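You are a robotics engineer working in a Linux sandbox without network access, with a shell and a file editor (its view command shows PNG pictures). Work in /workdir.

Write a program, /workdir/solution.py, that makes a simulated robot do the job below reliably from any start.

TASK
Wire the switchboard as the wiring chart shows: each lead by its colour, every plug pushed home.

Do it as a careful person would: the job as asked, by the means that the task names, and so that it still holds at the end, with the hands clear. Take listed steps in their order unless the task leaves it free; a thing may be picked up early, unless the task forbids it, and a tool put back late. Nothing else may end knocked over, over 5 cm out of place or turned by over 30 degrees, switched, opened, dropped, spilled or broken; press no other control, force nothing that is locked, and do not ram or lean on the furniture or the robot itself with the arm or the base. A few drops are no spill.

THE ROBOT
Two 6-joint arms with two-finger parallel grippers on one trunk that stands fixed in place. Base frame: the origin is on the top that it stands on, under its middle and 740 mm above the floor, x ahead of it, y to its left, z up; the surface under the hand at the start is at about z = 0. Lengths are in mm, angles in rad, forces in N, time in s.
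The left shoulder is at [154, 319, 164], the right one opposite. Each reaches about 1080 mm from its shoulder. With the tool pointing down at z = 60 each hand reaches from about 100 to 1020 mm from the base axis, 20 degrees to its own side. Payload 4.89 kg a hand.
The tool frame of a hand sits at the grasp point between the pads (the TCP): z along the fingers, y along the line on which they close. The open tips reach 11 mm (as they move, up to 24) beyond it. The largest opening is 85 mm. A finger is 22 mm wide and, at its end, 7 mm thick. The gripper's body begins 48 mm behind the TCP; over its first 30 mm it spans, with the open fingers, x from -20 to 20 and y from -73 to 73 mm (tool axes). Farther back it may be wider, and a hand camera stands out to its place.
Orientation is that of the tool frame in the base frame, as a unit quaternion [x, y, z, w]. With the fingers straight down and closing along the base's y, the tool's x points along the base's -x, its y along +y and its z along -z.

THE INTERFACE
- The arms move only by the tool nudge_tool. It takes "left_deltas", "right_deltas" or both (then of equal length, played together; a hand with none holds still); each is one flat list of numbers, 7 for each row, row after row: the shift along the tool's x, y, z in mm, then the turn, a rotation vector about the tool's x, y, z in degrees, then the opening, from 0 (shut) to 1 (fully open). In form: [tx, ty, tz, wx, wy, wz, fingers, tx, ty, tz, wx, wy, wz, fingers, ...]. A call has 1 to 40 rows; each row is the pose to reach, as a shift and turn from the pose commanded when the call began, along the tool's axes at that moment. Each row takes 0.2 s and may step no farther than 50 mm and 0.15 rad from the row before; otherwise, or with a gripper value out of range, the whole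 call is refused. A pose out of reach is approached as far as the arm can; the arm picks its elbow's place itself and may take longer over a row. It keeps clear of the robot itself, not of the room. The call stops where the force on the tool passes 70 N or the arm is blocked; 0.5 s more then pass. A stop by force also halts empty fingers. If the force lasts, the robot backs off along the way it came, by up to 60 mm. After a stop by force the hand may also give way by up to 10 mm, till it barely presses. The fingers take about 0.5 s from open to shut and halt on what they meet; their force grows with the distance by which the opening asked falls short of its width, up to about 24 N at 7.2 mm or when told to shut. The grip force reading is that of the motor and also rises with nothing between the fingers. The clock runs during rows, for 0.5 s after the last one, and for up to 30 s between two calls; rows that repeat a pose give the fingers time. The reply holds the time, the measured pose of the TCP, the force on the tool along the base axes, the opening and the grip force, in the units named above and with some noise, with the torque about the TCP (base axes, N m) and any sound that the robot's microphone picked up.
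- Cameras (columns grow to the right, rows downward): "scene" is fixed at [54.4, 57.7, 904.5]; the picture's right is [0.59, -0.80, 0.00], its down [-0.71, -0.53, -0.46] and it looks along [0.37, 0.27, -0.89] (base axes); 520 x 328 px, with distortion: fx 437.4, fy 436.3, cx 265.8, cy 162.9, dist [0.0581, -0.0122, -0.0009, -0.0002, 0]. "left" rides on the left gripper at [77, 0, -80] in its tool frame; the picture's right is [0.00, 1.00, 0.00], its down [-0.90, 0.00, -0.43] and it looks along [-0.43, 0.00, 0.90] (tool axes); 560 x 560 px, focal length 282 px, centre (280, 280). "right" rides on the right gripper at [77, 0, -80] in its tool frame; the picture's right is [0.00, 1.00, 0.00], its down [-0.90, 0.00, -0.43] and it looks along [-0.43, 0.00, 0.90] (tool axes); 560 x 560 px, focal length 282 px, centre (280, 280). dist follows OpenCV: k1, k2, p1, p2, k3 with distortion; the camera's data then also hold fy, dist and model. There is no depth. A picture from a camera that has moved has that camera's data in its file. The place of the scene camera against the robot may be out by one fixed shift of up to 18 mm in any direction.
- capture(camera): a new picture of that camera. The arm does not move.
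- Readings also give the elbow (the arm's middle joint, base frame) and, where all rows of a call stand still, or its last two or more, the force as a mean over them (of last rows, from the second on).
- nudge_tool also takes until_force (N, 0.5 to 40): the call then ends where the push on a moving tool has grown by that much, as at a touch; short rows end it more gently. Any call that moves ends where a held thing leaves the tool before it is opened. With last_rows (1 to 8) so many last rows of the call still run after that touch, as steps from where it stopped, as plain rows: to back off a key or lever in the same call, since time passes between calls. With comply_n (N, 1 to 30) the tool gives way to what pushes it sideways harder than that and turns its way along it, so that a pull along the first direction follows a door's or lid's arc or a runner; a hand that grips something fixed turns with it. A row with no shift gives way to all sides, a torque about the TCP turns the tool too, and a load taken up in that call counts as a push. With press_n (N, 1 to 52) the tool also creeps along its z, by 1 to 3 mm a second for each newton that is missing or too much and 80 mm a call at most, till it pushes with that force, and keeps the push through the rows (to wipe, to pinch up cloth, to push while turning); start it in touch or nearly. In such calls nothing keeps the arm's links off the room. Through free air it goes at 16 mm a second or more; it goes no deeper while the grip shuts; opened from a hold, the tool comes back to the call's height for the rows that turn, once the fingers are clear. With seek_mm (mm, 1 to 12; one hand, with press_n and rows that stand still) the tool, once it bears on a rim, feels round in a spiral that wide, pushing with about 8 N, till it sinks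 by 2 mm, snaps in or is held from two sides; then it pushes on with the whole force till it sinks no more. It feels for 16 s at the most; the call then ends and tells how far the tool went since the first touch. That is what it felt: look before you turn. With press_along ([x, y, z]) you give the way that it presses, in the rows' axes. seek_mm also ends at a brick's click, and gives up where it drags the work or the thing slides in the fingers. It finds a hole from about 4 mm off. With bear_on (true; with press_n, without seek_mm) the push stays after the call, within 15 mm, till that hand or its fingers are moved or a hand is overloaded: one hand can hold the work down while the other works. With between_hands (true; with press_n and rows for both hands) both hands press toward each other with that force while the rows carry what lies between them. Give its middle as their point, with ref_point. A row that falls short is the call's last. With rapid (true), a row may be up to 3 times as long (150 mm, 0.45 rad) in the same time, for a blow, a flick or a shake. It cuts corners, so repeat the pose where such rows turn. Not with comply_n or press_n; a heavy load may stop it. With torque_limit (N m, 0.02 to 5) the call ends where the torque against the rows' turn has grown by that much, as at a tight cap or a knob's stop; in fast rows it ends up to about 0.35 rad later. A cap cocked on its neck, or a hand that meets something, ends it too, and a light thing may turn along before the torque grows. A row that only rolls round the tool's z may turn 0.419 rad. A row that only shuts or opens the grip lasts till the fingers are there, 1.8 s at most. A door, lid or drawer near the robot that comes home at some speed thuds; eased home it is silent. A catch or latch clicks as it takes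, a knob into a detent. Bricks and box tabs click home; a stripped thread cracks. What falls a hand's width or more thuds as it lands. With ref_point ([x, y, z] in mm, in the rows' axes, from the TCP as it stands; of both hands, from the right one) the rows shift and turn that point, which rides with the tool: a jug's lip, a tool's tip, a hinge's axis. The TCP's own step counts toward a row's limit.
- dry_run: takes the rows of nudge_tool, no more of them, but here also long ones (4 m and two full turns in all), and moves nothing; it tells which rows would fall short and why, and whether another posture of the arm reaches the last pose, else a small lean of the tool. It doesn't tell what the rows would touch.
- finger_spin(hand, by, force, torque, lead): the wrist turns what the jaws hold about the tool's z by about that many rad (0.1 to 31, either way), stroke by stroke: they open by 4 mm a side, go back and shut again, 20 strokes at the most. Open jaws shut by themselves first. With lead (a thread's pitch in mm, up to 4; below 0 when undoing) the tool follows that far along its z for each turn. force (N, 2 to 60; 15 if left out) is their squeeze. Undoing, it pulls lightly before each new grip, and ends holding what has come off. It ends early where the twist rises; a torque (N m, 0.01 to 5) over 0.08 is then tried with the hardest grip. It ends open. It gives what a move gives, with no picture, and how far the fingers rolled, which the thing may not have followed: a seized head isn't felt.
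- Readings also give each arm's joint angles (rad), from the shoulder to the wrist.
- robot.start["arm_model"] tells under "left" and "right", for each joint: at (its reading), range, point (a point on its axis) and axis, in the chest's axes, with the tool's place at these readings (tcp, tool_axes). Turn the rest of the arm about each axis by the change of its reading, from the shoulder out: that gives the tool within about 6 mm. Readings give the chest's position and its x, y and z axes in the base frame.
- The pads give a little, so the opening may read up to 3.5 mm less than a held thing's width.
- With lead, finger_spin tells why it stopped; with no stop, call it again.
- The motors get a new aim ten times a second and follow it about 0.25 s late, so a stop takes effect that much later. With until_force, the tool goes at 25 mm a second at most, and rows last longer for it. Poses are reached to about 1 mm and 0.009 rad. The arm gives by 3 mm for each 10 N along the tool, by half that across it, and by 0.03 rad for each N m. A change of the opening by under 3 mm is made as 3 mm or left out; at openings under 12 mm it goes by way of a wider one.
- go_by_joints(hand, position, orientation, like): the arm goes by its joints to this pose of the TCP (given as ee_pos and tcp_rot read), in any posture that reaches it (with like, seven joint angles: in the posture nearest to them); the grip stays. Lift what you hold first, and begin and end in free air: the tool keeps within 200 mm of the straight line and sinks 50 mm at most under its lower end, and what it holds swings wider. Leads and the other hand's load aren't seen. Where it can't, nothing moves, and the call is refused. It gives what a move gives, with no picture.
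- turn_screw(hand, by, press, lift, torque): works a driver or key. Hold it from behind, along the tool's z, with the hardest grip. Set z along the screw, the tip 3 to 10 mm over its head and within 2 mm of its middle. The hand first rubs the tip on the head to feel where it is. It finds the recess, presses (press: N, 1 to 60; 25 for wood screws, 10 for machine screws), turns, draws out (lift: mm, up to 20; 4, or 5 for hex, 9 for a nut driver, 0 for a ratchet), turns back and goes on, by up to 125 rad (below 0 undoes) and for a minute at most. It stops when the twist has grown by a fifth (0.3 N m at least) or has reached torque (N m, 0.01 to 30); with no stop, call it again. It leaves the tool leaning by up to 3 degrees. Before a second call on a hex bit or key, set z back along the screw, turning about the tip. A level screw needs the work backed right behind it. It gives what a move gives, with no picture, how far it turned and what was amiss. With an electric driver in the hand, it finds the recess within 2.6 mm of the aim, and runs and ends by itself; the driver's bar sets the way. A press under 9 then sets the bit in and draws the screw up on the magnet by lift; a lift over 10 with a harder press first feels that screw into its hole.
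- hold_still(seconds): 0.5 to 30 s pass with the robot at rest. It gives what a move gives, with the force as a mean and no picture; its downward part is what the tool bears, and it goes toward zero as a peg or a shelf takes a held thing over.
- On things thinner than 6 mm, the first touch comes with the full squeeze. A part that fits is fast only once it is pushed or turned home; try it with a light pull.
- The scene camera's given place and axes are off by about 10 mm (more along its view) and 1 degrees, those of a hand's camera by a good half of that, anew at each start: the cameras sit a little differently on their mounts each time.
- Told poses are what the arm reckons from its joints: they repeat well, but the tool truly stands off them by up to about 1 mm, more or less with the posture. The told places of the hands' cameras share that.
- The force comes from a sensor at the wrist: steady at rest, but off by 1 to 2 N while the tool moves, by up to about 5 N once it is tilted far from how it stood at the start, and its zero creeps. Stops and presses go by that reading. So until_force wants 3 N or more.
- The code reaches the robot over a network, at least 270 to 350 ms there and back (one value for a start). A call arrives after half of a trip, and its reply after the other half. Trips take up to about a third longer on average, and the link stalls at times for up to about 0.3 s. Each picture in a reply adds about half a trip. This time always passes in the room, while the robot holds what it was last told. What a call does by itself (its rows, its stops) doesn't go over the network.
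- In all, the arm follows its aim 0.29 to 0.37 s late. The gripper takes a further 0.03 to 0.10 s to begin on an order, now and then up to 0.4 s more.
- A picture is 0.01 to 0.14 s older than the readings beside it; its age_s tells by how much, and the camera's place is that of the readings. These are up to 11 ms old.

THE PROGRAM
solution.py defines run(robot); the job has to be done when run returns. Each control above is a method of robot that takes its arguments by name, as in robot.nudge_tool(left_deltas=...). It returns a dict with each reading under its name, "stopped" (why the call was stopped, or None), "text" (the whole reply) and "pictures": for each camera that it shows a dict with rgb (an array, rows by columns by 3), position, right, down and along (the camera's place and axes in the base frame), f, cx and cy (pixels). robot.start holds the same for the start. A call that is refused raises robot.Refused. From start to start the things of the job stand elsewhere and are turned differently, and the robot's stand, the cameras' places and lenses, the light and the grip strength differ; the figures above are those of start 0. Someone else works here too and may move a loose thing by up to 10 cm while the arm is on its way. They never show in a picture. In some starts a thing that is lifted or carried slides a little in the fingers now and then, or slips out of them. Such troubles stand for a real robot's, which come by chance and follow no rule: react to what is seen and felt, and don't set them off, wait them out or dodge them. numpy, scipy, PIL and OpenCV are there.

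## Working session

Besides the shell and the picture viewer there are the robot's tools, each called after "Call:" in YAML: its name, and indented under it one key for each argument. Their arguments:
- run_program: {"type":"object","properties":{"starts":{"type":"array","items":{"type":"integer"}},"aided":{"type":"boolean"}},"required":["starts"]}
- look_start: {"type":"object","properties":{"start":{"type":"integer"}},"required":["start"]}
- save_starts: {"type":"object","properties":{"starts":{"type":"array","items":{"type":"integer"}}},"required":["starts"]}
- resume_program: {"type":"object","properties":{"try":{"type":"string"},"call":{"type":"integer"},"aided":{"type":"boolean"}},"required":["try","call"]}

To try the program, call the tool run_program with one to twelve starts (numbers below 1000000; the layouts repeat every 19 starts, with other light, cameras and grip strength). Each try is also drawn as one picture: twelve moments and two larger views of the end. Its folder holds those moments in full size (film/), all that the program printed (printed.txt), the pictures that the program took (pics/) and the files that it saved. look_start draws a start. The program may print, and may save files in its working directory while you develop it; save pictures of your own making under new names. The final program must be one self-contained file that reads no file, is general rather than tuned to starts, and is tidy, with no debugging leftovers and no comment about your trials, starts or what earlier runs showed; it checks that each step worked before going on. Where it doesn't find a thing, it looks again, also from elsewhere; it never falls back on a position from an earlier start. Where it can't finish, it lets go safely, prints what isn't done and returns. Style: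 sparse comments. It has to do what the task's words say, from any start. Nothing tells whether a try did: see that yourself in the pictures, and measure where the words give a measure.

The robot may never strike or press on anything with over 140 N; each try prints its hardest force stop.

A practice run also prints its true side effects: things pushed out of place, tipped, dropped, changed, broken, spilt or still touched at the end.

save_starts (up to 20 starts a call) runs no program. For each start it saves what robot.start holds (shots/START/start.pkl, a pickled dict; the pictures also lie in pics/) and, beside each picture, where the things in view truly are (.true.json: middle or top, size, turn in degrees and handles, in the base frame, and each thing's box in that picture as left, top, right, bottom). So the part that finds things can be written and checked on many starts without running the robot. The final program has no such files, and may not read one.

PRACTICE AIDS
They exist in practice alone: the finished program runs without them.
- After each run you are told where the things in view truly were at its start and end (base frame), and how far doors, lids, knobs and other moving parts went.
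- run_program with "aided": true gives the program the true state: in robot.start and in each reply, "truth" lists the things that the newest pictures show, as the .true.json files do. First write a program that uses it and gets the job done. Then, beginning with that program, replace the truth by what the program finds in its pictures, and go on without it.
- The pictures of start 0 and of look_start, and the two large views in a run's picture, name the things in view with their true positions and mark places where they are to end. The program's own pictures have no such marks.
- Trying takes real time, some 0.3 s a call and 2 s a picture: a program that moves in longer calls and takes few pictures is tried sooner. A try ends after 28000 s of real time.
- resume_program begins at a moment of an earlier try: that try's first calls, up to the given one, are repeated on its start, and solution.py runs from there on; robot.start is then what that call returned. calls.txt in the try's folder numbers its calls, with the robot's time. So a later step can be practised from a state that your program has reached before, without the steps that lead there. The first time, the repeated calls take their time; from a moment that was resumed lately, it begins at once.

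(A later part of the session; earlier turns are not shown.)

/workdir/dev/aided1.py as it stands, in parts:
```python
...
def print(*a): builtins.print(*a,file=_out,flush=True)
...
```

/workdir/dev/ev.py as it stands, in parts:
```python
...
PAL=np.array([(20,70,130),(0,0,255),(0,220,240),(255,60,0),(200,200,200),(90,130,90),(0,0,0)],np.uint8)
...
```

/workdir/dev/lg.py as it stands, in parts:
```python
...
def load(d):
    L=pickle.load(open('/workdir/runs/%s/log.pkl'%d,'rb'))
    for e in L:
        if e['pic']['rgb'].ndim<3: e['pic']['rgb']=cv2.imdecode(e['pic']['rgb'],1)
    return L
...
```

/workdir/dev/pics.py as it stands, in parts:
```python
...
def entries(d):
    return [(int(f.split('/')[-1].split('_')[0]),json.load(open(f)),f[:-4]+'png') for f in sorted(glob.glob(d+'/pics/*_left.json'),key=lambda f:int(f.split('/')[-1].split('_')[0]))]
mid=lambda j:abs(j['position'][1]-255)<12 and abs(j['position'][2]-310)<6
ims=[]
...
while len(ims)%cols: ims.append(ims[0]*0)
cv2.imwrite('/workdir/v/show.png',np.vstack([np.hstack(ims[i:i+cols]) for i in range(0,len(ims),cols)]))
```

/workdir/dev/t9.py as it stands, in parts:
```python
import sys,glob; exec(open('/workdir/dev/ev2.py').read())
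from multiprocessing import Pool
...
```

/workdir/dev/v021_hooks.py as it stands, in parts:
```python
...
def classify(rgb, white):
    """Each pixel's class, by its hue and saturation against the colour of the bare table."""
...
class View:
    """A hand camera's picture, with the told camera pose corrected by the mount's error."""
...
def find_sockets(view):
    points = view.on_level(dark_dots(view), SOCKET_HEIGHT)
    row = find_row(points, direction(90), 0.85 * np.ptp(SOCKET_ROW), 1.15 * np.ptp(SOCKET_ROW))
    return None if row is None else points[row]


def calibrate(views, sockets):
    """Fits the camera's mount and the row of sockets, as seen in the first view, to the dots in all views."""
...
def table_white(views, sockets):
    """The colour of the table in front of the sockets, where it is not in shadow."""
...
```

```bash
cd /workdir && cat dev/p3_job.py
```

```text
def grip_pose(target, grip):
    """The tool's pose for a grip on a plug or a piece of cord, with the fingers no lower than the table."""
    R = orient(heading_of(target.axis) + grip.turn, grip.tilt, grip.roll)
    tips = lattice([-FINGER_HALF_WIDTH, FINGER_HALF_WIDTH], np.array([-1, 1]) * (grip.opening / 2 + FINGER_THICKNESS),
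                   [FINGER_REACH]).reshape(-1, 3)
    point = target.centre - grip.back * target.axis
    depth = max(17.0, (-(tips @ R.T)[:, 2].min() - point[2]) / -R[2, 2])
    return point - depth * R[:, 2], R


def in_the_way(points, p, R, opening):
    """How many of the points lie between the fingers or where they come down."""
    q = (points - p) @ R
    return int(((np.abs(q[:, 0]) < FINGER_HALF_WIDTH + 1) & (q[:, 2] < FINGER_REACH)
                & (np.abs(q[:, 1]) < opening / 2 + FINGER_THICKNESS + 1)).sum())


def tilt_of(held):
    """The tool's tilt at which a held plug is level."""
    return float(np.degrees(np.arctan2(held.axis[2], -held.axis[0])))


def finger_gap(held):
    """The room left between the fingers and the module once a held plug is home."""
    R = orient(0, tilt_of(held))
    front = R @ (held.centre + BODY_HALF * held.axis)
    edge = np.array([[-FINGER_HALF_WIDTH, 0, z] for z in np.arange(FINGER_REACH, -25, -2)]) @ R.T - front
    return -edge[edge[:, 2] < MODULE_HEIGHT - SOCKET_HEIGHT, 0].max(initial=-99.0)


def side_of(plug, partner):
    """How far the lead's other plug lies to the left of this one's axis."""
    return float(np.cross(plug.axis, partner.centre - plug.centre)[2])


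def fit_to_push(held, gap=1.5):
    return 8 < held.centre[2] < 24 and -13 < tilt_of(held) < 26 and finger_gap(held) > gap


class Job:
    """Looks, makes one move with one lead, and looks again, till all plugs are home."""

    def __init__(self, robot):
        self.robot = robot
        self.setbacks = (Trouble, robot.Refused, ValueError)
        self.arm = Arm(robot, "left")
        self.mount, self.white, self.wiring = np.zeros(6), None, None
        self.sockets = self.left = self.inward = self.facing = None
        self.cells = self.table = self.heights = None
        self.undone = ["nothing is wired"]
        self.doubtful = set()  # sockets whose plug was left without snapping home
        self.firm = set()  # sockets whose plug was pushed home after the last lead was moved
        self.pushed = Counter()
        self.misses = []
        self.parked, self.restarts, self.failures = Counter(), Counter(), Counter()

    def look(self):
        view = View(self.robot.capture(camera="left")["pictures"]["left"], self.mount)
        if self.white is not None:
            view.set_labels(self.white, self.arm.p, self.arm.R, self.arm.width)
        return view

    def place(self, back, left, height):
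        """A point given from the middle of the row of sockets."""
        return self.sockets.mean(axis=0) * [1, 1, 0] - back * self.inward + left * self.left + height * UP

    def depth_of(self, points):
        """How far points lie back from the sockets."""
        return (self.place(0, 0, 0) - points) @ self.inward

    def look_from(self, stations):
        """Views from those of the stations (back, left, height, heading, tilt) that the hand can get to."""
        self.arm.opening = 85.0
        views = []
        for *where, heading, tilt in stations:
            path = self.arm.route([(self.place(*where), orient(self.facing + heading, tilt))])
            if path:
                self.arm.follow(path)
                views.append(self.look())
        return views

    def find_board(self):
        arm = self.arm
        for ahead, aside, height, tilt in ((290, -160, 175, 30), (260, -130, 200, 25), (260, -230, 210, 25),
                                           (310, -70, 220, 20), (330, -160, 240, 35), (290, -330, 220, 25)):
            arm.hub = arm.base + [ahead - 20, aside - 30, 0]
            path = arm.route([(arm.base * [1, 1, 0] + [ahead, aside, height], orient(0, tilt))])
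            if not path:
                continue
            arm.follow(path)
            first = self.look()
            row = find_sockets(first)
            if row is None:
                continue
            self.set_sockets(row)
            views = [first] + self.look_from([(60, 100, 140, 30, 10), (60, 80, 140, -35, 10), (60, 20, 110, 0, -8),
                                              (60, -100, 140, -35, 10), (60, -100, 140, 35, 10), (50, -90, 120, 0, 35)])
            try:
                self.mount, row = calibrate(views, row)
            except Trouble:
                continue
            self.set_sockets(row)
            for view in views:
                view.set_mount(self.mount)
            self.white = table_white(views, row)
            return
        raise Trouble("the switchboard was not found")

    def set_sockets(self, row):
        self.sockets = row
        self.left = unit(row[0] - row[-1])
        self.inward = np.cross(self.left, UP)
        self.facing = heading_of(self.inward)
        self.arm.hub = self.place(100, -25, 0)

    def find_wiring(self):
        for station in ((40, 0, 300, 0, 50), (20, 50, 280, 0, 45), (20, -60, 280, 0, 45), (60, 0, 330, 0, 40)):
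            for view in self.look_from([station]):
                self.wiring = read_chart(view)
                if self.wiring:
                    return
        raise Trouble("the chart could not be read")

    def map_table(self):
        """Finds the open table, the wall on its left, and how high the hand has to stay elsewhere."""
        views = self.look_from([(100, 155, 260, 0, 0), (160, 60, 250, 0, -15), (50, 0, 230, 0, 0),
                                (100, -255, 260, 0, 0), (210, -230, 250, 0, -15)])
        middle = self.place(0, 0, 0)
        self.cells = lattice(middle[0] + np.arange(-420, 140, 2), middle[1] + np.arange(-440, 380, 2), [0])[:, :, 0]
        back, left = self.depth_of(self.cells), (self.cells - middle) @ self.left
        board = (back < 9) & (np.abs(left) < SOCKET_ROW[0] + 45)
        self.table = table_map(views, self.cells) & ~board
        rows = np.abs(back[:, back.shape[1] // 2] - 130) < 90
        self.arm.wall = np.median(np.where(self.table, self.cells[..., 1], -np.inf)[rows].max(axis=1)) + 4
        self.heights = np.select([self.table, self.cells[..., 1] > self.arm.wall - 4, board & (back > 0),
                                  board & (back > -20), board], [0, 1000, 14, MODULE_HEIGHT + 3, 90], UNKNOWN_HEIGHT)
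        self.heights = ndimage.maximum_filter(self.heights, size=5)

    def hand_is_clear(self, p, R, scene):
        """Whether the hand at this pose keeps off all that stands on the table, and off the plugs that are in."""
        sections = np.concatenate([np.linspace(a, b, 6) for a, b in zip(HAND_SECTIONS, HAND_SECTIONS[1:])])
        points = p + np.concatenate([lattice(np.linspace(a, b, 5), [-w, -0.6 * w, 0.6 * w, w], [z]).reshape(-1, 3)
                                     for a, b, w, z in sections]) @ R.T
        index = np.clip(np.rint((points - self.cells[0, 0])[:, :2] / 2).astype(int), 0, np.array(self.table.shape) - 1)
        heights = self.heights[index[:, 0], index[:, 1]]
        for plug in scene.seated.values():
            offset = points - plug.centre
            over = (np.abs(offset @ self.left) < BODY_RADIUS + 4) & (offset @ self.inward > -30)
            heights = np.where(over, np.maximum(heights, SOCKET_HEIGHT + BODY_RADIUS + 4), heights)
        return not np.any((heights > 0) & (points[:, 2] < heights))

    def survey(self):
        """Finds all plugs; where one is missing, looks from more places."""
        stations = [(130, 145, 220, 0, 0), (50, 0, 230, 0, 0), (150, -165, 220, 0, 0)]
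        nearest_first = stations if (self.arm.p - self.place(0, 0, 0)) @ self.left > 0 else stations[::-1]
        views = self.look_from(nearest_first)
        scene = self.read_scene(views)
        for more in ([(190, -230, 250, 0, -15), (160, 60, 250, 0, -15)],
                     [(60, 160, 170, 30, 0), (60, 0, 170, -30, 0), (60, -170, 170, -30, 0)]):
            if len(scene.seated) + len(scene.loose) < len(self.sockets):
                views = views + self.look_from(more)
                scene = self.read_scene(views)
        return scene

    def read_scene(self, views):
        seated, proud, loose = {}, set(), []
        for k, colour in enumerate(self.wiring):
            plug, out = plug_in_socket(views, colour, self.sockets[k], self.inward)
            if plug:
                seated[k] = plug
                if k in self.doubtful or out > 3.5 + 1.5 * self.pushed[k]:
                    proud.add(k)
        allowed = ndimage.binary_dilation(self.table, iterations=4) & (self.cells[..., 1] < self.arm.wall - 14)
        for colour in COLOURS:
            own = [plug for plug in seated.values() if plug.colour == colour]
            if len(own) < 2:
                loose += [settled(plug) for plug in find_plugs(views, self.cells, allowed, colour, own)]
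        self.firm &= set(seated) - proud
        done = self.firm if len(seated) == len(self.sockets) else set(seated) - proud
        self.undone = [f"the {colour} plug for socket {k + 1} from the left is not home"
                       for k, colour in enumerate(self.wiring) if k not in done]
        return Scene(views, seated, proud, loose)

    def sockets_of(self, colour):
        return [k for k, own in enumerate(self.wiring) if own == colour]

    def is_short(self, colour):
        return np.ptp(SOCKET_ROW[self.sockets_of(colour)]) < 200

    def tasks(self, scene):
        """The groups of sockets still to be filled: both of a short lead's, or one of a long lead's."""
        groups = []
        for colour in COLOURS:
            pair = self.sockets_of(colour)
            groups += [pair] if self.is_short(colour) else [pair[:1], pair[1:]]
        return [group for group in groups if any(k not in scene.seated for k in group)]

    def covers(self, task, point):
        """Whether the cord will hang over a point once the task's sockets are filled."""
        margin = 22 if len(task) == 2 else 35
        along = (point - self.place(0, 0, 0)) @ self.left
        return self.depth_of(point) < 140 and SOCKET_ROW[task[-1]] - margin < along < SOCKET_ROW[task[0]] + margin

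    def plugs_for(self, task, scene):
        """The loose plugs that can serve a task, each with its socket, in the order in which they go in best."""
        colour = self.wiring[task[0]]
        empty = [k for k in self.sockets_of(colour) if k not in scene.seated]
        plugs = sorted((p for p in scene.loose if p.colour == colour), key=lambda p: -p.centre @ self.left)
        if len(plugs) == 2 and self.is_short(colour) and side_of(*plugs) > side_of(*plugs[::-1]):
            plugs.reverse()
        if len(plugs) == len(empty):
            pairs = list(zip(plugs, empty))
        else:
            pairs = [(p, min(empty, key=lambda k: np.linalg.norm(self.sockets[k] - p.centre))) for p in plugs]
        pairs = [(p, k) for p, k in pairs if k in task]
        leftward = sum((self.sockets[k] - p.centre) @ self.left for p, k in pairs) > 0
        return pairs if leftward else pairs[::-1]

    def advance(self, scene):
        """Makes the next move. No cord is to end up over plugs that have yet to be picked up."""
        self.firm.clear()
        for task in self.tasks(scene):
            if self.partner_astray(task, scene) and self.may_start_over(task, scene):
                return self.start_over(task, scene)
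        tasks = [task for task in self.tasks(scene) if self.plugs_for(task, scene)]
        if not tasks:
            raise Trouble("a plug was not found")

        def covered(task):
            return [p for p in scene.loose if p.colour != self.wiring[task[0]] and self.covers(task, p.centre)]

        def waits_for(task, other):
            return (task[0] < other[0] < task[-1]
                    or any(p is q for p in covered(task) for q, _ in self.plugs_for(other, scene)))

        short = [task for task in tasks if len(task) == 2]
        free = [task for task in tasks if not any(waits_for(task, other) for other in tasks)]
        ready = ([task for task in short if any(k in scene.seated for k in task)]
                 + [task for task in free if task in short]
                 + [task for task in free if any(waits_for(other, task) for other in short)])
        if not ready:
            movable = [task for task in short if self.parked[self.wiring[task[0]]] < 3
                       and any(waits_for(other, task) for other in tasks)]
            if movable:
                task = max(movable, key=lambda t: min(np.linalg.norm(self.sockets[k] - p.centre)
                                                      for p, k in self.plugs_for(t, scene)))
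                return self.park(task, scene)
        task = min(ready + free + tasks, key=lambda t: self.failures[t[0]] // 4)
        self.failures[task[0]] += 1
        self.wire(task, scene)

    def partner_astray(self, task, scene):
        """Whether a short lead is in at one end, and its other plug is not seen on the side of its socket."""
        filled = [k for k in task if k in scene.seated]
        return bool(filled) and not any(
            (plug.centre - self.sockets[filled[0]]) @ unit(self.sockets[k] - self.sockets[filled[0]]) > 5
            for plug, k in self.plugs_for(task, scene))

    def may_start_over(self, task, scene):
        return any(k in scene.seated for k in task) and self.restarts[task[0]] < 4

    def start_over(self, task, scene):
        """Draws a short lead's first plug again, lifts the whole lead free and puts the plug back."""
        arm = self.arm
        self.restarts[task[0]] += 1
        k = next(k for k in task if k in scene.seated)
        held = self.grip_seated(scene.seated[k], 3, 3.5)
        arm.go(arm.p - 30 * self.inward, step=4.0)
        self.insert(held, self.hang_before(task, held, k), scene)

    def wire(self, task, scene):
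        pairs = self.plugs_for(task, scene)
        trouble, index, grip = self.easiest([plug for plug, _ in pairs], scene)
        plug, k = pairs[index]
        if trouble > CLUTTER_LIMIT and self.may_start_over(task, scene):
            return self.start_over(task, scene)
        if trouble > CLUTTER_LIMIT and self.move_by_cord(plug, scene):
            return
        held = self.pick(plug, grip, scene)
        if not (self.holds(held) and fit_to_push(held)):
            return self.lay_aside(held, plug, scene)
        if len(task) == 2 and not any(j in scene.seated for j in task):
            trails_well = index == 0 and len(pairs) == 2 and np.linalg.norm(pairs[1][0].centre - self.sockets[k]) < 260
            if not trails_well or touches_others(scene.views, self.cells, self.table, plug.colour):
                k = self.hang_before(task, held, k)
        self.insert(held, k, scene)

    def park(self, task, scene):
        """Lays a short lead down behind the places where the cords will hang."""
< truncated lines 290-308 >
...0.6, 1.0), (0, 15, 30)):
            stops = ((start + share * (point - start), orient(heading), first),
                     (point, orient(self.facing, tilt), last))
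            path = [(p * [1, 1, 0] + HANGING_HEIGHT * UP, turned(R, self.inward, lean)) for p, R, lean in stops]
            if arm.can_follow(path):
                arm.follow(path, 15.0)
                return last == 0
        return False

    def hang_before(self, task, held, k):
        """Hangs the held lead in front of its sockets, and tells which of them suits the way it bends."""
        arm = self.arm
        if self.hang(self.place(60, SOCKET_ROW[task].mean(), 0), tilt_of(held)):
            bend = cord_bend(self.look(), Plug(held.colour, arm.p + arm.R @ held.centre, arm.R @ held.axis))
            if abs(bend) > 5:
                k = task[0] if bend > 0 else task[1]
            arm.travel(self.place(60, SOCKET_ROW[k] + (-60 if k == task[0] else 60), HANGING_HEIGHT), arm.R, 8.0)
        return k

    def free_spot(self, plug, held, R, scene, back=60, trail=()):
        """The tool's place for laying a held plug near where it was, clear of all else and easy to reach.

        It lies at least back from the sockets, with open table at the offsets where the lead will trail.
        """
        labels = np.array([view.labels_at(self.cells + 2 * UP) for view in scene.views])
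        others = ((labels < BARE) & (labels != COLOURS.index(plug.colour))).any(axis=0)
        room = 2 * ndimage.distance_transform_edt(self.table & ~others)
        allowed = (self.table & (np.linalg.norm((self.cells - self.arm.base)[..., :2], axis=2) > 270)
                   & (self.cells[..., 1] < self.arm.wall - 110) & (self.depth_of(self.cells) > back))
        for other in scene.loose + list(scene.seated.values()):
            distance = np.linalg.norm((self.cells - other.centre)[..., :2], axis=2)
            allowed &= distance > (35 if np.linalg.norm(other.centre - plug.centre) > 10 else 20)
        for k, other in scene.seated.items():
            pair = self.sockets_of(other.colour)
            toward = (self.cells - other.centre) @ unit(self.sockets[sum(pair) - k] - self.sockets[k])
            if other.colour == plug.colour and self.is_short(plug.colour):
                allowed &= (toward > 45) & (np.linalg.norm(self.cells - other.centre, axis=2) < 170)
            allowed &= (np.abs(toward) > 40) | (self.depth_of(self.cells) > 155)
        cost = np.linalg.norm(self.cells - plug.centre, axis=2) + 8 * np.clip(28 - room, 0, None)
        margin = 2 * ndimage.distance_transform_edt(self.table)
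        for offset in trail:
            allowed &= ndimage.shift(margin, -offset[:2] / 2, order=0) > 45
            cost += 3 * np.clip(28 - ndimage.shift(room, -offset[:2] / 2, order=0), 0, None)
        tried = []
        for spot in self.cells[allowed][np.argsort(cost[allowed])]:
            if len(tried) < 80 and all(np.linalg.norm(spot - other) > 18 for other in tried):
                tried.append(spot)
                p = spot + BODY_RADIUS * UP - R @ held.centre
                p[2] = FINGER_REACH
                if self.hand_is_clear(p, R, scene) and self.arm.route([(p + 70 * UP, R), (p, R)]):
                    return p
        raise Trouble("there is no room to lay the lead")

    def put_down(self, p, R):
        self.arm.travel(p + 70 * UP, R, 20.0)
        self.arm.feel(p - 3 * UP, R)
        self.release()

    def lay_aside(self, held, plug, scene):
        """Lays a plug that is not held well, or is held by its cord, where a good grip can be had."""
        heading = heading_of(self.arm.R @ held.axis)
        R = orient(heading - np.clip(heading - self.facing, -30, 30), np.clip(tilt_of(held), -10, 20))
        self.put_down(self.free_spot(plug, held, R, scene), R)

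    def release(self):
        arm = self.arm
        arm.set_fingers(22.0)
        arm.go(arm.p + max(TRAVEL_HEIGHT - arm.p[2], 55.0) * UP)

    def missed_at(self, target):
        """The grips that have failed on what lies at this place."""
        return [grip for point, grip in self.misses if np.linalg.norm(point - target.centre) < 12]

    def plan_grip(self, target, scene, cord=False):
        """The best grip that the hand can get to, and how much speaks against it."""
        clutter = clutter_around(scene.views, target, 2.5 if cord else BODY_RADIUS)
        missed = self.missed_at(target)
        options = []
        for tilt, roll in itertools.product((0, 6, 12, 20, -5, -10, -20, -30),
                                            (0,) if cord else (0, 5, 10, 15, 21, -5, -10, -15, -21)):
            for back, opening, turn in (((0, 16, 0), (0, 18, 12), (0, 18, -12)) if cord else
                                        ((3, 22, 0), (3, 17.5, 0), (7, 22, 0), (7, 17.5, 0), (11, 18, 0), (-5, 18, 0),
                                         (4, 23, 9), (4, 23, -9))):
                grip = Grip(back, opening, turn, tilt, roll)
                p, R = grip_pose(target, grip)
                held = Plug(target.colour, R.T @ (target.centre - p), R.T @ target.axis)
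                if held.centre[2] < (26.5 if cord else 24.5) and grip not in missed:
                    trouble = in_the_way(clutter, p, R, opening) + 25 * (not cord and not fit_to_push(held, 3.0))
                    strain = 0.6 * abs(tilt) + abs(roll) + 0.04 * roll ** 2 + abs(turn) + abs(back - 3) + (opening < 20)
                    options.append((trouble + strain, trouble + 0.6 * CLUTTER_LIMIT * len(missed), grip))
        no_way = set()
        for _, trouble, grip in sorted(options):
            p, R = grip_pose(target, grip)
            if grip[2:] not in no_way and self.hand_is_clear(p, R, scene):
                if self.arm.route([(p + 70 * UP, R), (p, R)]):
                    return grip, trouble
                no_way.add(grip[2:])
        return None, np.inf

    def easiest(self, plugs, scene):
        """The first of the plugs that lies free, else the least hindered: its trouble, index and grip."""
        plans = []
        for index, plug in enumerate(plugs):
            grip, trouble = self.plan_grip(plug, scene)
            plans.append((trouble, index, grip))
            if trouble < CLUTTER_LIMIT / 2:
                break
        return min(plans)

    def pick(self, plug, grip, scene):
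        """Picks a plug up from the table, and tells how it is held."""
        if grip is None:
            raise Trouble("a plug is out of reach")
        arm = self.arm
        p, R = grip_pose(plug, grip)
        arm.opening = grip.opening
        arm.travel(p + 70 * UP, R, then=[(p, R)])
        view = self.look()
        self.misses.append((plug.centre, grip))
        if likeness(fit_plug(plug, [view], np.array([1.5, 1.5, 1, 5, 3])), [view]) < 0.62:
            raise Trouble("the plug is not where it was seen")
        plug = settled(fit_plug(plug, scene.views + [view], np.array([5, 5, 2, 15, 5])))
        p, R = grip_pose(plug, grip)
        self.close_on(p, R, grip, plug.centre, 25.0)
        if not 10.5 < arm.width < 14.2:
            raise Trouble("the fingers did not close on the plug alone")
        held = self.in_hand(plug)
        arm.go(arm.p + 65 * UP, R, 15.0)
        if arm.width < 10.5:
            raise Trouble("the plug has slipped out")
        self.misses.pop()
        return held

    def close_on(self, p, R, grip, point, deepest, force=3.5):
        """Feels its way down beside a point, and shuts the fingers if it lies between them."""
        arm = self.arm
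        arm.go(p + 42 * UP, R)
        arm.settle(p + 42 * UP, R)
        on_table = point[2] < 8.5
        touched = arm.feel(p - 3 * UP * on_table, R, force)
        if (point - arm.p) @ R[:, 2] > deepest + 5 * abs(R[2, 1]):
            raise Trouble("a finger came down on something")
        if touched and on_table and abs(grip.roll) > 5:
            arm.opening = 15.5  # the lower finger rises as it closes, so follow it down
            arm.nudge([(arm.p - (0.6 + 5 * abs(R[2, 1])) * UP, R)] * 2)
        arm.set_fingers(0.0)

    def in_hand(self, plug):
        """A plug's pose in the tool frame once the fingers have shut on it."""
        R = self.arm.R
        return Plug(plug.colour, R.T @ (plug.centre - self.arm.p) * [1, 0, 1], unit(R.T @ plug.axis * [1, 0, 1]))

    def holds(self, held):
        """Whether a new picture shows the plug in the hand where it was gripped."""
        arm = self.arm
        view = self.look()
        plug = Plug(held.colour, arm.p + arm.R @ held.centre, arm.R @ held.axis)
        seen = fit_plug(plug, [view], np.array([3, 0.3, 0.01, 0.1, 0.1]), arm.R[:, 1])
        if arm.width < 1:
            raise Trouble("the plug has slipped out")
        return likeness(seen, [view]) > 0.55 and np.linalg.norm(seen.centre - plug.centre) < 4.5

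    def move_by_cord(self, plug, scene):
        """Takes a plug's cord and lays the plug where it can be gripped; tells whether there was a way to."""
        arm = self.arm
        for piece in cord_pieces(scene.views, self.cells, plug):
            grip, trouble = self.plan_grip(piece, scene, cord=True)
            if trouble < CLUTTER_LIMIT / 2:
                p, R = grip_pose(piece, grip)
                self.misses.append((piece.centre, grip))
                arm.opening = grip.opening
                arm.travel(p + 70 * UP, R, then=[(p, R)])
                self.close_on(p, R, grip, piece.centre, 27.0)
                if not 0.5 < arm.width < 6:
                    raise Trouble("the fingers did not close on the cord alone")
                held = Plug(plug.colour, R.T @ (plug.centre - arm.p), np.array([-1.0, 0.0, 0.0]))
                arm.go(arm.p + 65 * UP, R, 15.0)
                self.lay_aside(held, plug, scene)
                return True
        return False

    def socket_pose(self, held, k, roll, gap):
        """The tool's pose with the held plug's pin on a socket's axis, a gap before it."""
        R = turned(orient(self.facing, tilt_of(held)), self.inward, roll)
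        return self.sockets[k] - gap * self.inward - R @ (held.centre + PIN_TIP * held.axis), R

    def insert(self, held, k, scene):
        arm = self.arm
        for roll in (0, 5, 10, 15):
            p, R = self.socket_pose(held, k, roll, 9)
            path = arm.route([(p - 20 * self.inward + 35 * UP, R), (p, R), (p + 21 * self.inward, R)])
            if path:
                break
        else:
            raise Trouble("the hand has no clear way to the socket")
        arm.follow(path[:-1], 22.0)
        for search in ({}, {"seek_mm": 4}, {"seek_mm": 8}):
            if not self.holds(held):
                break
            arm.settle(p, R)
            arm.feel(p + 15 * self.inward, R, 4.0, 1.0)
            snapped = bool(search) and arm.press(self.inward, 20, **search)
            snapped = arm.press(self.inward, 21) or snapped
            if snapped or (arm.p - p) @ self.inward > 9 + 5:
                return self.leave_plug(k, snapped or self.rock(k))
            arm.ease()
            arm.go(p, R, 8.0)
        arm.go(arm.p - 20 * self.inward + 35 * UP)
        self.lay_aside(held, Plug(held.colour, self.place(100, SOCKET_ROW[k], BODY_RADIUS), self.inward), scene)

    def rock(self, k):
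        """Tries other slants for a plug whose pin is in but does not snap home; tells whether it then did."""
        arm = self.arm
        arm.ease()
        p, R = arm.p, arm.R
        for angle in (-5, -10, 5, 0):
            arm.go(self.sockets[k] + turned(p - self.sockets[k], self.left, angle), turned(R, self.left, angle))
            if arm.press(self.inward, 25):
                return True
            arm.ease()
        return False

    def leave_plug(self, k, pushed_home):
        """Lets go of a plug that was pushed in, and looks whether it is home."""
        self.arm.ease()
        self.release()
        plug, out = plug_in_socket([self.look()], self.wiring[k], self.sockets[k], self.inward)
        if pushed_home and plug and out < 2.0 + self.pushed[k]:
            self.doubtful.discard(k)
            self.firm.add(k)
        else:
            self.doubtful.add(k)

    def grip_seated(self, plug, back, force):
        """Grips a plug that sticks in its socket, and tells how it is held."""
        arm = self.arm
        for roll in (0, 5, 10, 15):
            grip = Grip(back, 20, 0, 0, roll)
            p, R = grip_pose(plug, grip)
            path = arm.route([(p + 55 * UP, R), (p, R), (p + 10 * self.inward, R), (p - 30 * self.inward, R)])
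            if path:
                arm.opening = grip.opening
                arm.follow(path[:-3])
                self.close_on(p, R, grip, plug.centre, 22.0, force)
                if arm.width < 10.5:
                    raise Trouble("the fingers did not close on the plug")
                return self.in_hand(plug)
        raise Trouble("the hand has no clear way to the socket")

    def push_again(self, k, plug):
        self.pushed[k] += 1
        self.grip_seated(plug, 4 if self.pushed[k] % 2 else 7, 2.0 + 2.0 * self.pushed[k])
        self.arm.press(self.inward, 25)
        self.leave_plug(k, True)

    def recover(self):
        """Sets down what the hand may hold, opens it and takes it up."""
        arm = self.arm
        with suppress(*self.setbacks):
            if arm.opening == 0 and arm.width > 1 and arm.p[2] > 70:
                arm.feel(arm.p * [1, 1, 0] + 45 * UP, arm.R)
        with suppress(*self.setbacks):
            if arm.opening == 0:
                arm.set_fingers(22.0)
            if arm.p[2] < TRAVEL_HEIGHT:
                arm.go(arm.p * [1, 1, 0] + TRAVEL_HEIGHT * UP)

    def make_room(self):
        other = Arm(self.robot, "right")
        other.go([other.p[0] - 30, -230.0, max(other.p[2], 350.0)])

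    def run(self):
        for step in (self.make_room, self.find_board, self.find_wiring, self.map_table):
            try:
                step()
            except self.setbacks:
                self.recover()
                step()
        for _ in range(45):
            try:
                scene = self.survey()
                all_in = len(scene.seated) == len(self.sockets)
                # Moving one lead may tug at the others, so at the end each plug gets another push.
                due = [k for k in scene.seated if k in scene.proud or (all_in and k not in self.firm)]
                due = [k for k in due if self.pushed[k] < 5]
                if all_in and not due:
                    return
                for k in sorted(due, key=lambda k: (self.pushed[k], -k)):
                    self.push_again(k, scene.seated[k])
                if not due:
                    self.advance(scene)
            except self.setbacks:
                self.recover()
        self.survey()


def run(robot):
    job = Job(robot)
    try:
        job.run()
    except Exception as trouble:
        print("Stopped:", trouble)
        job.recover()
    for item in job.undone:
        print("Not done:", item)
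```

```bash
cd /workdir && cat > dev/t10.py <<'EOF'
import sys,glob,json; exec(open('/workdir/dev/ev2.py').read())
d='/workdir/runs/022_start810003'
E=[(int(f.split('/')[-1].split('_')[0]),json.load(open(f)),f[:-4]+'png') for f in sorted(glob.glob(d+'/pics/*_left.json'))]
print([e[0] for e in E])
def pic(e): return dict(e[1],rgb=cv2.imread(e[2])[:,:,::-1].copy())
cal=[View(pic(e),np.zeros(6)) for e in E[1:8]]; mount,S=calibrate(cal,find_sockets(cal[0])); white=table_white(cal,S); print(mount,white)
ims=[];lab=[]
for e in E:
    if (90<e[0]<125 or 195<e[0]<260) and e[1]['position'][2]<200:
        p=pic(e); print(e[0],e[1]['position']); im=p['rgb'][200:420,200:360,::-1].copy(); l=PAL[classify(p['rgb'],white)][200:420,200:360]
        cv2.putText(im,str(e[0]),(3,14),0,0.5,(0,255,0),1); ims.append(im); lab.append(l)
cv2.imwrite('/workdir/v/show.png',cv2.resize(np.vstack([np.hstack(ims[:9]),np.hstack(lab[:9])]),None,fx=1.3,fy=1.3))
EOF
python3 dev/t10.py; sed -n 85,130p runs/022_start810003/calls.txt | cut -c1-150; sed -n 285,312p dev/p3_job.py
```

```text
[0, 5, 8, 12, 15, 19, 22, 26, 29, 33, 36, 40, 43, 47, 50, 54, 57, 62, 84, 87, 91, 96, 105, 109, 114, 126, 130, 133, 138, 146, 149, 156, 160, 163, 166, 171, 177, 180, 187, 190, 193, 196, 201, 210, 220, 223, 226, 231, 237, 241, 246, 264, 267, 270, 273, 277, 286, 289, 297, 300, 303, 306, 318, 327, 331, 337, 340, 343, 346, 351, 359, 363, 368, 375, 378, 381, 385, 389, 395, 398, 406, 409, 412, 415, 419, 425, 428, 435, 438, 441, 444, 455, 466, 477, 489, 500, 512, 523, 526, 529, 532]
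[-0.2 -0.2  0.6 -4.4  2.2  0.2] [204.  195.  187.5]
96 [256.9, 190.8, 174.2]
105 [255.4, 190.6, 169.6]
114 [318.9, 98.4, 134.9]
201 [254.6, 100.6, 175.7]
210 [253.6, 102.3, 170.3]
231 [261.3, 155.9, 175.3]
237 [259.3, 156.7, 169.8]
246 [309.1, 169.0, 123.6]
85 121.4 s nudge_tool
86 123.4 s nudge_tool
87 123.9 s capture
88 124.5 s dry_run
89 129.1 s nudge_tool
90 129.5 s capture
91 130.2 s dry_run
92 132.0 s nudge_tool
93 132.4 s dry_run
94 135.6 s nudge_tool
95 135.9 s capture
96 137.7 s nudge_tool
97 138.1 s dry_run
98 138.5 s dry_run
99 140.1 s nudge_tool
100 145.9 s nudge_tool
101 147.8 s nudge_tool
102 149.2 s nudge_tool
103 149.6 s dry_run
104 151.4 s nudge_tool
105 151.8 s capture
106 152.3 s dry_run
107 154.5 s nudge_tool
108 154.9 s capture
109 155.5 s dry_run
110 157.6 s nudge_tool
111 157.9 s capture
112 164.0 s dry_run
113 164.3 s dry_run
114 166.4 s nudge_tool
115 166.7 s capture
116 168.3 s nudge_tool
117 169.6 s nudge_tool
118 170.8 s nudge_tool
119 175.2 s nudge_tool
120 176.6 s nudge_tool
121 178.6 s nudge_tool
122 179.0 s capture
123 179.7 s dry_run
124 182.1 s nudge_tool
125 182.4 s capture
126 186.2 s nudge_tool
127 188.8 s nudge_tool
128 190.1 s nudge_tool
129 192.3 s nudge_tool
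130 193.8 s nudge_tool
                k = self.hang_before(task, held, k)
        self.insert(held, k, scene)

    def park(self, task, scene):
        """Lays a short lead down behind the places where the cords will hang."""
        pairs = self.plugs_for(task, scene)
        self.parked[self.wiring[task[0]]] += 1
        trouble, index, grip = self.easiest([plug for plug, _ in pairs], scene)
        plug, k = pairs[index]
        if trouble > CLUTTER_LIMIT and self.move_by_cord(plug, scene):
            return
        held = self.pick(plug, grip, scene)
        side = self.left * (-1 if k == task[0] else 1)  # the lead keeps its bend, and lands that way
        trail = [aside * side - back * self.inward for back, aside in ((60, 0), (100, 70), (60, 150), (0, 150))]
        R = orient(self.facing, tilt_of(held))
        p = self.free_spot(plug, held, R, scene, 170, trail)
        self.hang(p + 100 * side - 10 * self.inward, tilt_of(held))
        self.put_down(p, R)

    def hang(self, point, tilt):
        """Lifts the held lead clear of the others and takes it over a point; tells whether the hand is upright."""
        arm = self.arm
        start, heading = arm.p, heading_of(-arm.R[:, 0])
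        for last, share, first in itertools.product((0, 15, 30), (0.0, 0.3, 0.6, 1.0), (0, 15, 30)):
            stops = ((start + share * (point - start), orient(heading), first),
                     (point, orient(self.facing, tilt), last))
            path = [(p * [1, 1, 0] + HANGING_HEIGHT * UP, turned(R, self.inward, lean)) for p, R, lean in stops]
            if arm.can_follow(path):
```

View /workdir/v/show.png

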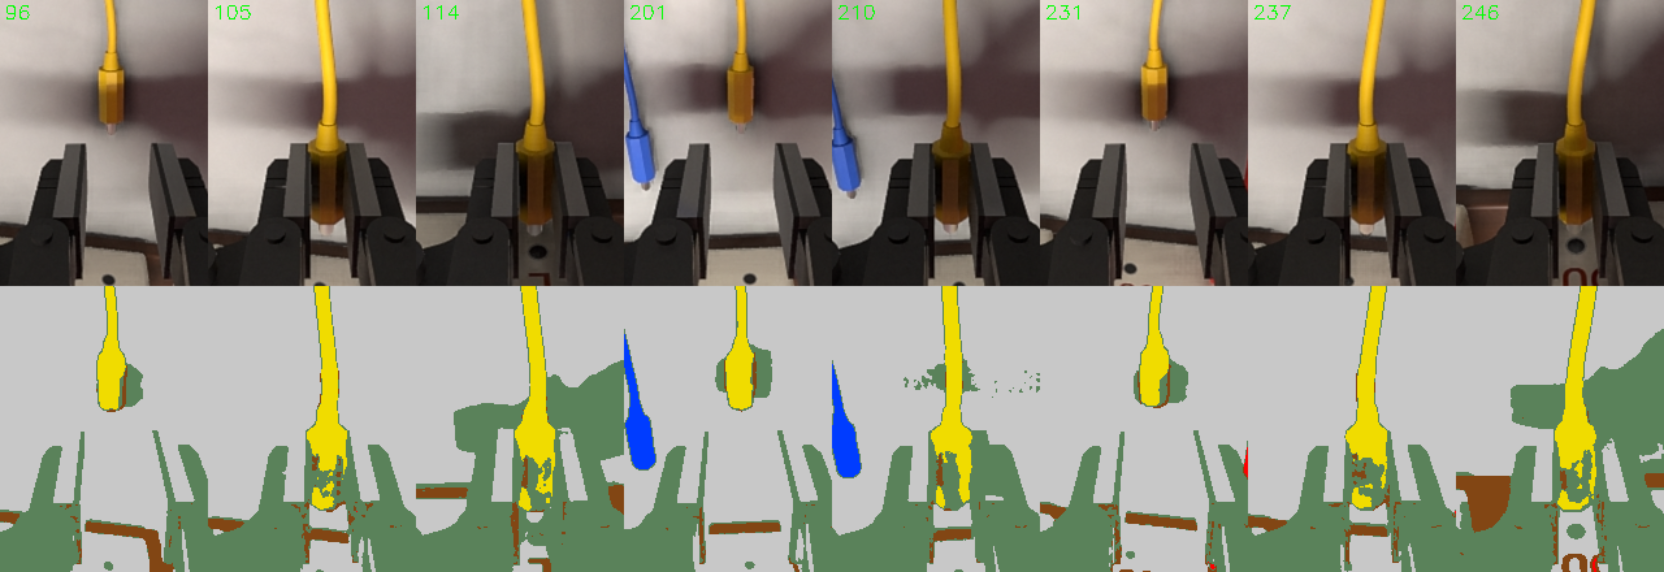

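```bash
cd /workdir && cat dev/ev2.py | head -40; cat dev/hooks.py; cat runs/022_start810003/pics/105_left.json; sed -n 95,135p runs/022_start810003/calls.txt | head -5
```

```text
exec(open('/workdir/dev/ev.py').read())
exec(open('/workdir/dev/p3_job.py').read().split('class Job')[0])
def V(e):
    v=View(e['pic'],e['mount']); v.set_labels(e['white'],e['p'],e['R'],e['width']); return v
def true_held(e):
    best=None
    for t in tplugs(e):
        h=Plug(t.colour,e['R'].T@(t.centre-e['p']),e['R'].T@t.axis)
        if best is None or np.linalg.norm(h.centre-[0,0,19])<np.linalg.norm(best.centre-[0,0,19]): best=h
    return best
def world(e,h): return Plug(h.colour,e['p']+e['R']@h.centre,e['R']@h.axis)
def crop(v,plug,half=60,z=3,others=(),labels=False):
    c=v.project(plug.centre).astype(int); x0,y0=max(c[0]-half,0),max(c[1]-half,0)
    im=(PAL[v.labels] if labels else v.rgb[:,:,::-1])[y0:y0+2*half,x0:x0+2*half]
    im=cv2.resize(np.ascontiguousarray(im),None,fx=z,fy=z,interpolation=cv2.INTER_NEAREST if labels else cv2.INTER_CUBIC)
    out=np.zeros((2*half*z,2*half*z,3),np.uint8); out[:im.shape[0],:im.shape[1]]=im
    g=lattice(np.arange(2*half*z),np.arange(2*half*z)).reshape(-1,2); px=(g+0.5)/z-0.5+[x0,y0]
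    for pl,col in zip([plug,*others],[(0,255,0),(255,0,255),(255,255,0)]):
        d=outline_distance(v,pl,px); m=np.abs(d)<0.5/z; out[g[m,1].astype(int),g[m,0].astype(int)]=col
    return out


# ---- development logging only ----
import re, pickle, traceback, time as _time
_log=[]; _out=open('out.txt','w'); _truth=[None]
np.set_printoptions(suppress=True,precision=1,linewidth=200)
def _p(*a): print(*a,file=_out,flush=True)
def _s(x):
    if isinstance(x,Plug):
        if np.linalg.norm(x.centre)<90: return 'held(%.1f,%.1f,t%.0f)'%(x.centre[0],x.centre[2],tilt_of(x))
        return '%s(%.0f,%.0f,%.0f h%.0f p%.0f)'%(x.colour[:2],*x.centre,heading_of(x.axis),pitch_of(x.axis))
    if isinstance(x,Scene): return ''
    if isinstance(x,Grip): return 'G'+str(tuple(x))
    if isinstance(x,(list,tuple)): return '['+' '.join(_s(y) for y in x)+']'
    if isinstance(x,np.ndarray): return '' if x.ndim>1 else str(x)
    if isinstance(x,float): return '%.1f'%x
    return str(x)
_stack=[]
def _wrap(cls,name,extra=None):
    f=getattr(cls,name)
    def g(self,*a,**k):
        arm=getattr(self,'arm',self); _stack.append(name)
        if name in('wire','park','push_again','move_by_cord','lay_aside','insert','hang','recover','start_over'): _p(' '*len(_stack)+'>',name,_s(a),'t%.0f'%arm.reading['time'])
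        try: r=f(self,*a,**k)
        except Exception as e:
            if not getattr(e,'_seen',0): e._seen=1; _p('!!',name,repr(e)[:200],arm.p,arm.width)
            raise
        finally: _stack.pop()
        if extra: _p(' '*len(_stack)+' ',name,extra(self,a,k,r))
        return r
    setattr(cls,name,g)
def _true_held(self):
    if not _truth[0]: return ''
    arm=self.arm; best=None
    for t in _truth[0]:
        if t['name'].endswith(' plug'):
            p=np.radians(t['tilt']-90); a=direction(t['yaw']+90)*np.cos(p)+UP*np.sin(p); a=a*(1 if (arm.R.T@a)[0]<0 else -1); h=Plug('',arm.R.T@(np.array(t['centre'])-0.4*a-arm.p),arm.R.T@a)
            if best is None or np.linalg.norm(h.centre-[0,0,19])<np.linalg.norm(best.centre-[0,0,19]): best=h
    return 'TRUE '+_s(best) if best and np.linalg.norm(best.centre)<90 else 'TRUE none'
for _n in 'wire park push_again move_by_cord lay_aside insert hang recover pick advance leave_plug put_down'.split(): _wrap(Job,_n)
_wrap(Job,'read_scene',lambda s,a,k,r:'%d views in%s proud%s %s'%(len(r.views),''.join(map(str,sorted(r.seated))),sorted(r.proud),_s(r.loose)))
_wrap(Job,'plan_grip',lambda s,a,k,r:_s(a[0])+' '+_s(r))
_wrap(Job,'holds',lambda s,a,k,r:_s(a[0])+('' if r else ' !!NO')+' '+_true_held(s)+' w%.1f'%s.arm.width)
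_wrap(Job,'rock',lambda s,a,k,r:'!! '+str(r))
_wrap(Job,'close_on',lambda s,a,k,r:'%s w%.1f F%s'%(s.arm.p-a[0],s.arm.width,s.arm.force))
_wrap(Job,'hang_before',lambda s,a,k,r:'%s->%s%s'%(a[2],r,'' if a[2]==r else ' !! other socket'))
_wrap(Job,'start_over',lambda s,a,k,r:'!! done')
_cb=cord_bend
def cord_bend(*a):
    r=_cb(*a); _p('     bend',r); return r
_wrap(Job,'free_spot',lambda s,a,k,r:_s(r))
_wrap(Job,'map_table',lambda s,a,k,r:'wall %.0f mount %s sockets %s %s'%(s.arm.wall,s.mount,s.sockets[0],s.sockets[7]))
_wrap(Arm,'press',lambda s,a,k,r:'%s %s %s %s F%s'%(a[1],k or '','SNAP' if r else 'none',s.p,s.force))
_nudge=Arm.nudge; _stops=set()
def _n2(self,poses,**o):
    r=_nudge(self,poses,**o)
    for l in r['text'].split('\n'):
        if l.startswith('heard') and 'snap' not in l: _p('!! ',l,self.p,_stack[-1:])
    if r['stopped'] and not o: _p('!! stopped',r['stopped'][:90],self.p,_stack[-1:])
    elif r['stopped']:
        key=re.sub(r'[-0-9.]+','#',r['stopped'])
        if 'as much as was asked' not in r['stopped']: _p('!! stop text:',r['stopped'][:200],self.p,self.force,_stack[-1:],o)
        _stops.add(key)
    return r
Arm.nudge=_n2
_hang=Job.hang
def _h2(self,*a,**k):
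    r=_hang(self,*a,**k)
    _p('     hanging',self.arm.p,'' if self.arm.p[2]>240 else '!! NO HANG')
    return r
Job.hang=_h2
_pis=plug_in_socket
def plug_in_socket(views,*a):
    r=_pis(views,*a)
    if len(views)==1 or (r[1] or 0)>1.2: _p('    out',len(views),a[0],_s(r[1]))
    return r
class _Robot:
    def __init__(s,r): s.r=r; s.start=r.start; s.Refused=r.Refused; s.job=None
    def __getattr__(s,n): return getattr(s.r,n)
    def capture(s,**k):
        r=s.r.capture(**k); _truth[0]=r.get('truth'); a=s.job.arm; pic=dict(r['pictures']['left'])
        _log.append(dict(tag=_stack[-1] if _stack else 'look',pic=pic,truth=_truth[0],p=a.p,R=a.R,width=a.width,mount=s.job.mount.copy(),white=s.job.white,time=a.reading['time'],stack=list(_stack)))
        return r
for _n in 'survey find_board find_wiring'.split(): _wrap(Job,_n)
_init=Job.__init__
def _i2(self,robot): _init(self,robot); robot.job=self
Job.__init__=_i2
_run=run
def run(robot):
    r=_Robot(robot); t0=_time.process_time()
    try: _run(r)
    finally:
        _p('END cpu %.0f'%(_time.process_time()-t0),r.job.undone)
        for e in _log: e['pic']['rgb']=cv2.imencode('.png',e['pic']['rgb'])[1]
        pickle.dump(_log,open('log.pkl','wb'))
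{"position": [255.4, 190.6, 169.6], "right": [-0.1667, 0.986, 0.0043], "down": [0.8883, 0.1483, 0.4346], "along": [0.4278, 0.0762, -0.9006], "f": 282.3, "cx": 280.0, "cy": 280.0, "age_s": 0.045}95 135.9 s capture
96 137.7 s nudge_tool
97 138.1 s dry_run
98 138.5 s dry_run
99 140.1 s nudge_tool
```

```bash
cd /workdir; cat dev/sum.py; cat dev/t7.py; ls runs | wc -l; du -sh runs
```

```text
import sys,glob,re,pickle,numpy as np
S=dict(zip((460,410,340,290,220,170,100,50),'brown blue brown red red yellow yellow blue'.split()))
for d in sorted(glob.glob('/workdir/runs/%s_start*'%sys.argv[1]),key=lambda d:int(d.split('start')[1])):
    try: T=open(d+'/out.txt').read().split('\n')
    except Exception as e: print(d,'no out'); continue
    n=lambda w:sum(w in l for l in T)
    print('==',d.split('/')[-1],'wire',n('> wire'),'park',n('> park'),'again',n('> push_again'),'cord',n('> move_by_cord'),'aside',n('> lay_aside'),'seek',n('seek_mm'),'wide',n('5 views'),[l[:11]+(' NOT DONE' if len(l)>20 else '') for l in T if l.startswith('END')]); shown=0
    for i,l in enumerate(T):
        if '!!' in l:
            shown+=1
            if shown<7: print('   ',i,l.strip()[:150])
        m=re.search(r'holds held\(([-\d.]+),([-\d.]+),t([-\d]+)\).*TRUE held\(([-\d.]+),([-\d.]+),t([-\d]+)\)',l)
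        if m and '!!' not in l:
            a=np.array(m.groups(),float); e=a[3:]-a[:3]
            if abs(e[0])>2.5 or abs(e[1])>2 or abs(e[2])>3: print('   ',i,'hold err',l.strip()[:120])
    try:
        L=pickle.load(open(d+'/log.pkl','rb')); P={}
        for e in L[-3:]:
            for t in e['truth'] or []:
                if t['name'].endswith('plug'): P[round(t['centre'][1],-1)]=t
        bad=[(t['name'],t['centre'],t['yaw'],t['tilt']) for y,t in P.items() if not(S.get(y)==t['name'].split()[0] and t['centre'][0]>=417 and abs(t['centre'][2]-36)<=1 and abs(t['yaw']%180-90)<=2)]
        if P and (bad or len(P)!=8): print('    FINAL',len(P),bad)
    except Exception as e: print(e)
import sys,glob; exec(open('/workdir/dev/ev2.py').read())
from multiprocessing import Pool
cells=lattice(430+np.arange(-420,140,2),255+np.arange(-440,380,2),[0])[:,:,0]
W='brown blue brown red red yellow yellow blue'.split(); Y=(460,410,340,290,220,170,100,50)
def one(d):
    L=load(d.split('/')[-1]); out=[]
    import re; m=re.search(r'sockets \[(.*?)\] \[(.*?)\]',open(d+'/out.txt').read()); s0,s7=[np.array(x.split(),float) for x in m.groups()]
    S=s0+np.outer((205-SOCKET_ROW)/410,s7-s0); inward=np.cross(unit(s0-s7),UP)
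    table=table_map([V(e) for e in L if e['tag']=='map_table'],cells)&(cells[...,0]<421); allowed=ndimage.binary_dilation(table,iterations=4)&(cells[...,1]<556)
    groups=[];g=[]
    for e in L+[dict(tag='')]:
        if e['tag']=='survey': g.append(e)
        elif g: groups.append(g[:3]); g=[]
    for g in groups:
        views=[V(e) for e in g]; T=[]
        for e in g:
            for t in tplugs(e,'brown'):
                if all(np.linalg.norm(t.centre-o.centre)>5 for o in T): T.append(t)
        seated=[]
        for k in (0,2):
            tr=[t for t in T if np.linalg.norm(t.centre-[414,Y[k],36])<8]
            p,o=plug_in_socket(views,'brown',S[k],inward)
            if p: seated.append(p)
            if bool(p)!=bool(tr): out.append(('seatmiss',d[-12:],g[0]['time'],k,bool(p)))
            elif p: out.append(('out',d[-12:],g[0]['time'],o-(416.6-tr[0].centre[0]),likeness(p,views)))
        if len(seated)<2:
            F=[settled(p) for p in find_plugs(views,cells,allowed,'brown',seated)]
            for t in T:
                if t.centre[2]<25:
                    f=[p for p in F if np.linalg.norm(p.centre-t.centre)<8]
                    out.append(('loose',d[-12:],g[0]['time'],err(f[0],t),likeness(f[0],views)) if f else ('loosemiss',d[-12:],g[0]['time'],t.centre))
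            out+=[('false',d[-12:],g[0]['time'],p.centre) for p in F if all(np.linalg.norm(p.centre-t.centre)>8 for t in T)]
    for e in L:
        if e['tag']=='holds':
            h=true_held(e)
            if h.colour=='brown' and np.linalg.norm(h.centre)<40:
                if h.axis[0]>0: h=h._replace(axis=-h.axis)
                v=V(e); plug=world(e,h); seen=fit_plug(plug,[v],np.array([3,0.3,0.01,0.1,0.1]),e['R'][:,1]); out.append(('holds',d[-12:],e['time'],np.linalg.norm(seen.centre-plug.centre),likeness(seen,[v])))
    return out
R=sum(Pool(2).map(one,sorted(glob.glob('/workdir/runs/01[3-8]_start*'))),[])
np.set_printoptions(precision=2)
for r in R:
    if r[0] in('seatmiss','loosemiss','false') and not(r[1].startswith('16_') or '016' in r[1]): print(r)
o=np.array([r[3:] for r in R if r[0]=='out']); print('out',len(o),np.percentile(o[:,0],[0,1,50,95,99,100]),np.percentile(o[:,1],[0,1,5,50]))
o=np.array([r[3:] for r in R if r[0]=='holds']); print('holds',len(o),np.percentile(o[:,0],[50,95,99,100]),np.percentile(o[:,1],[0,1,5,50]))
o=np.array([np.r_[r[3],r[4]] for r in R if r[0]=='loose']); o=o[np.abs(o[:,3])<90]; print('loose',len(o),np.percentile(np.abs(o[:,:5]),[50,99],axis=0),np.percentile(o[:,5],[0,1,5,50]))
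107
8.5G	runs
```

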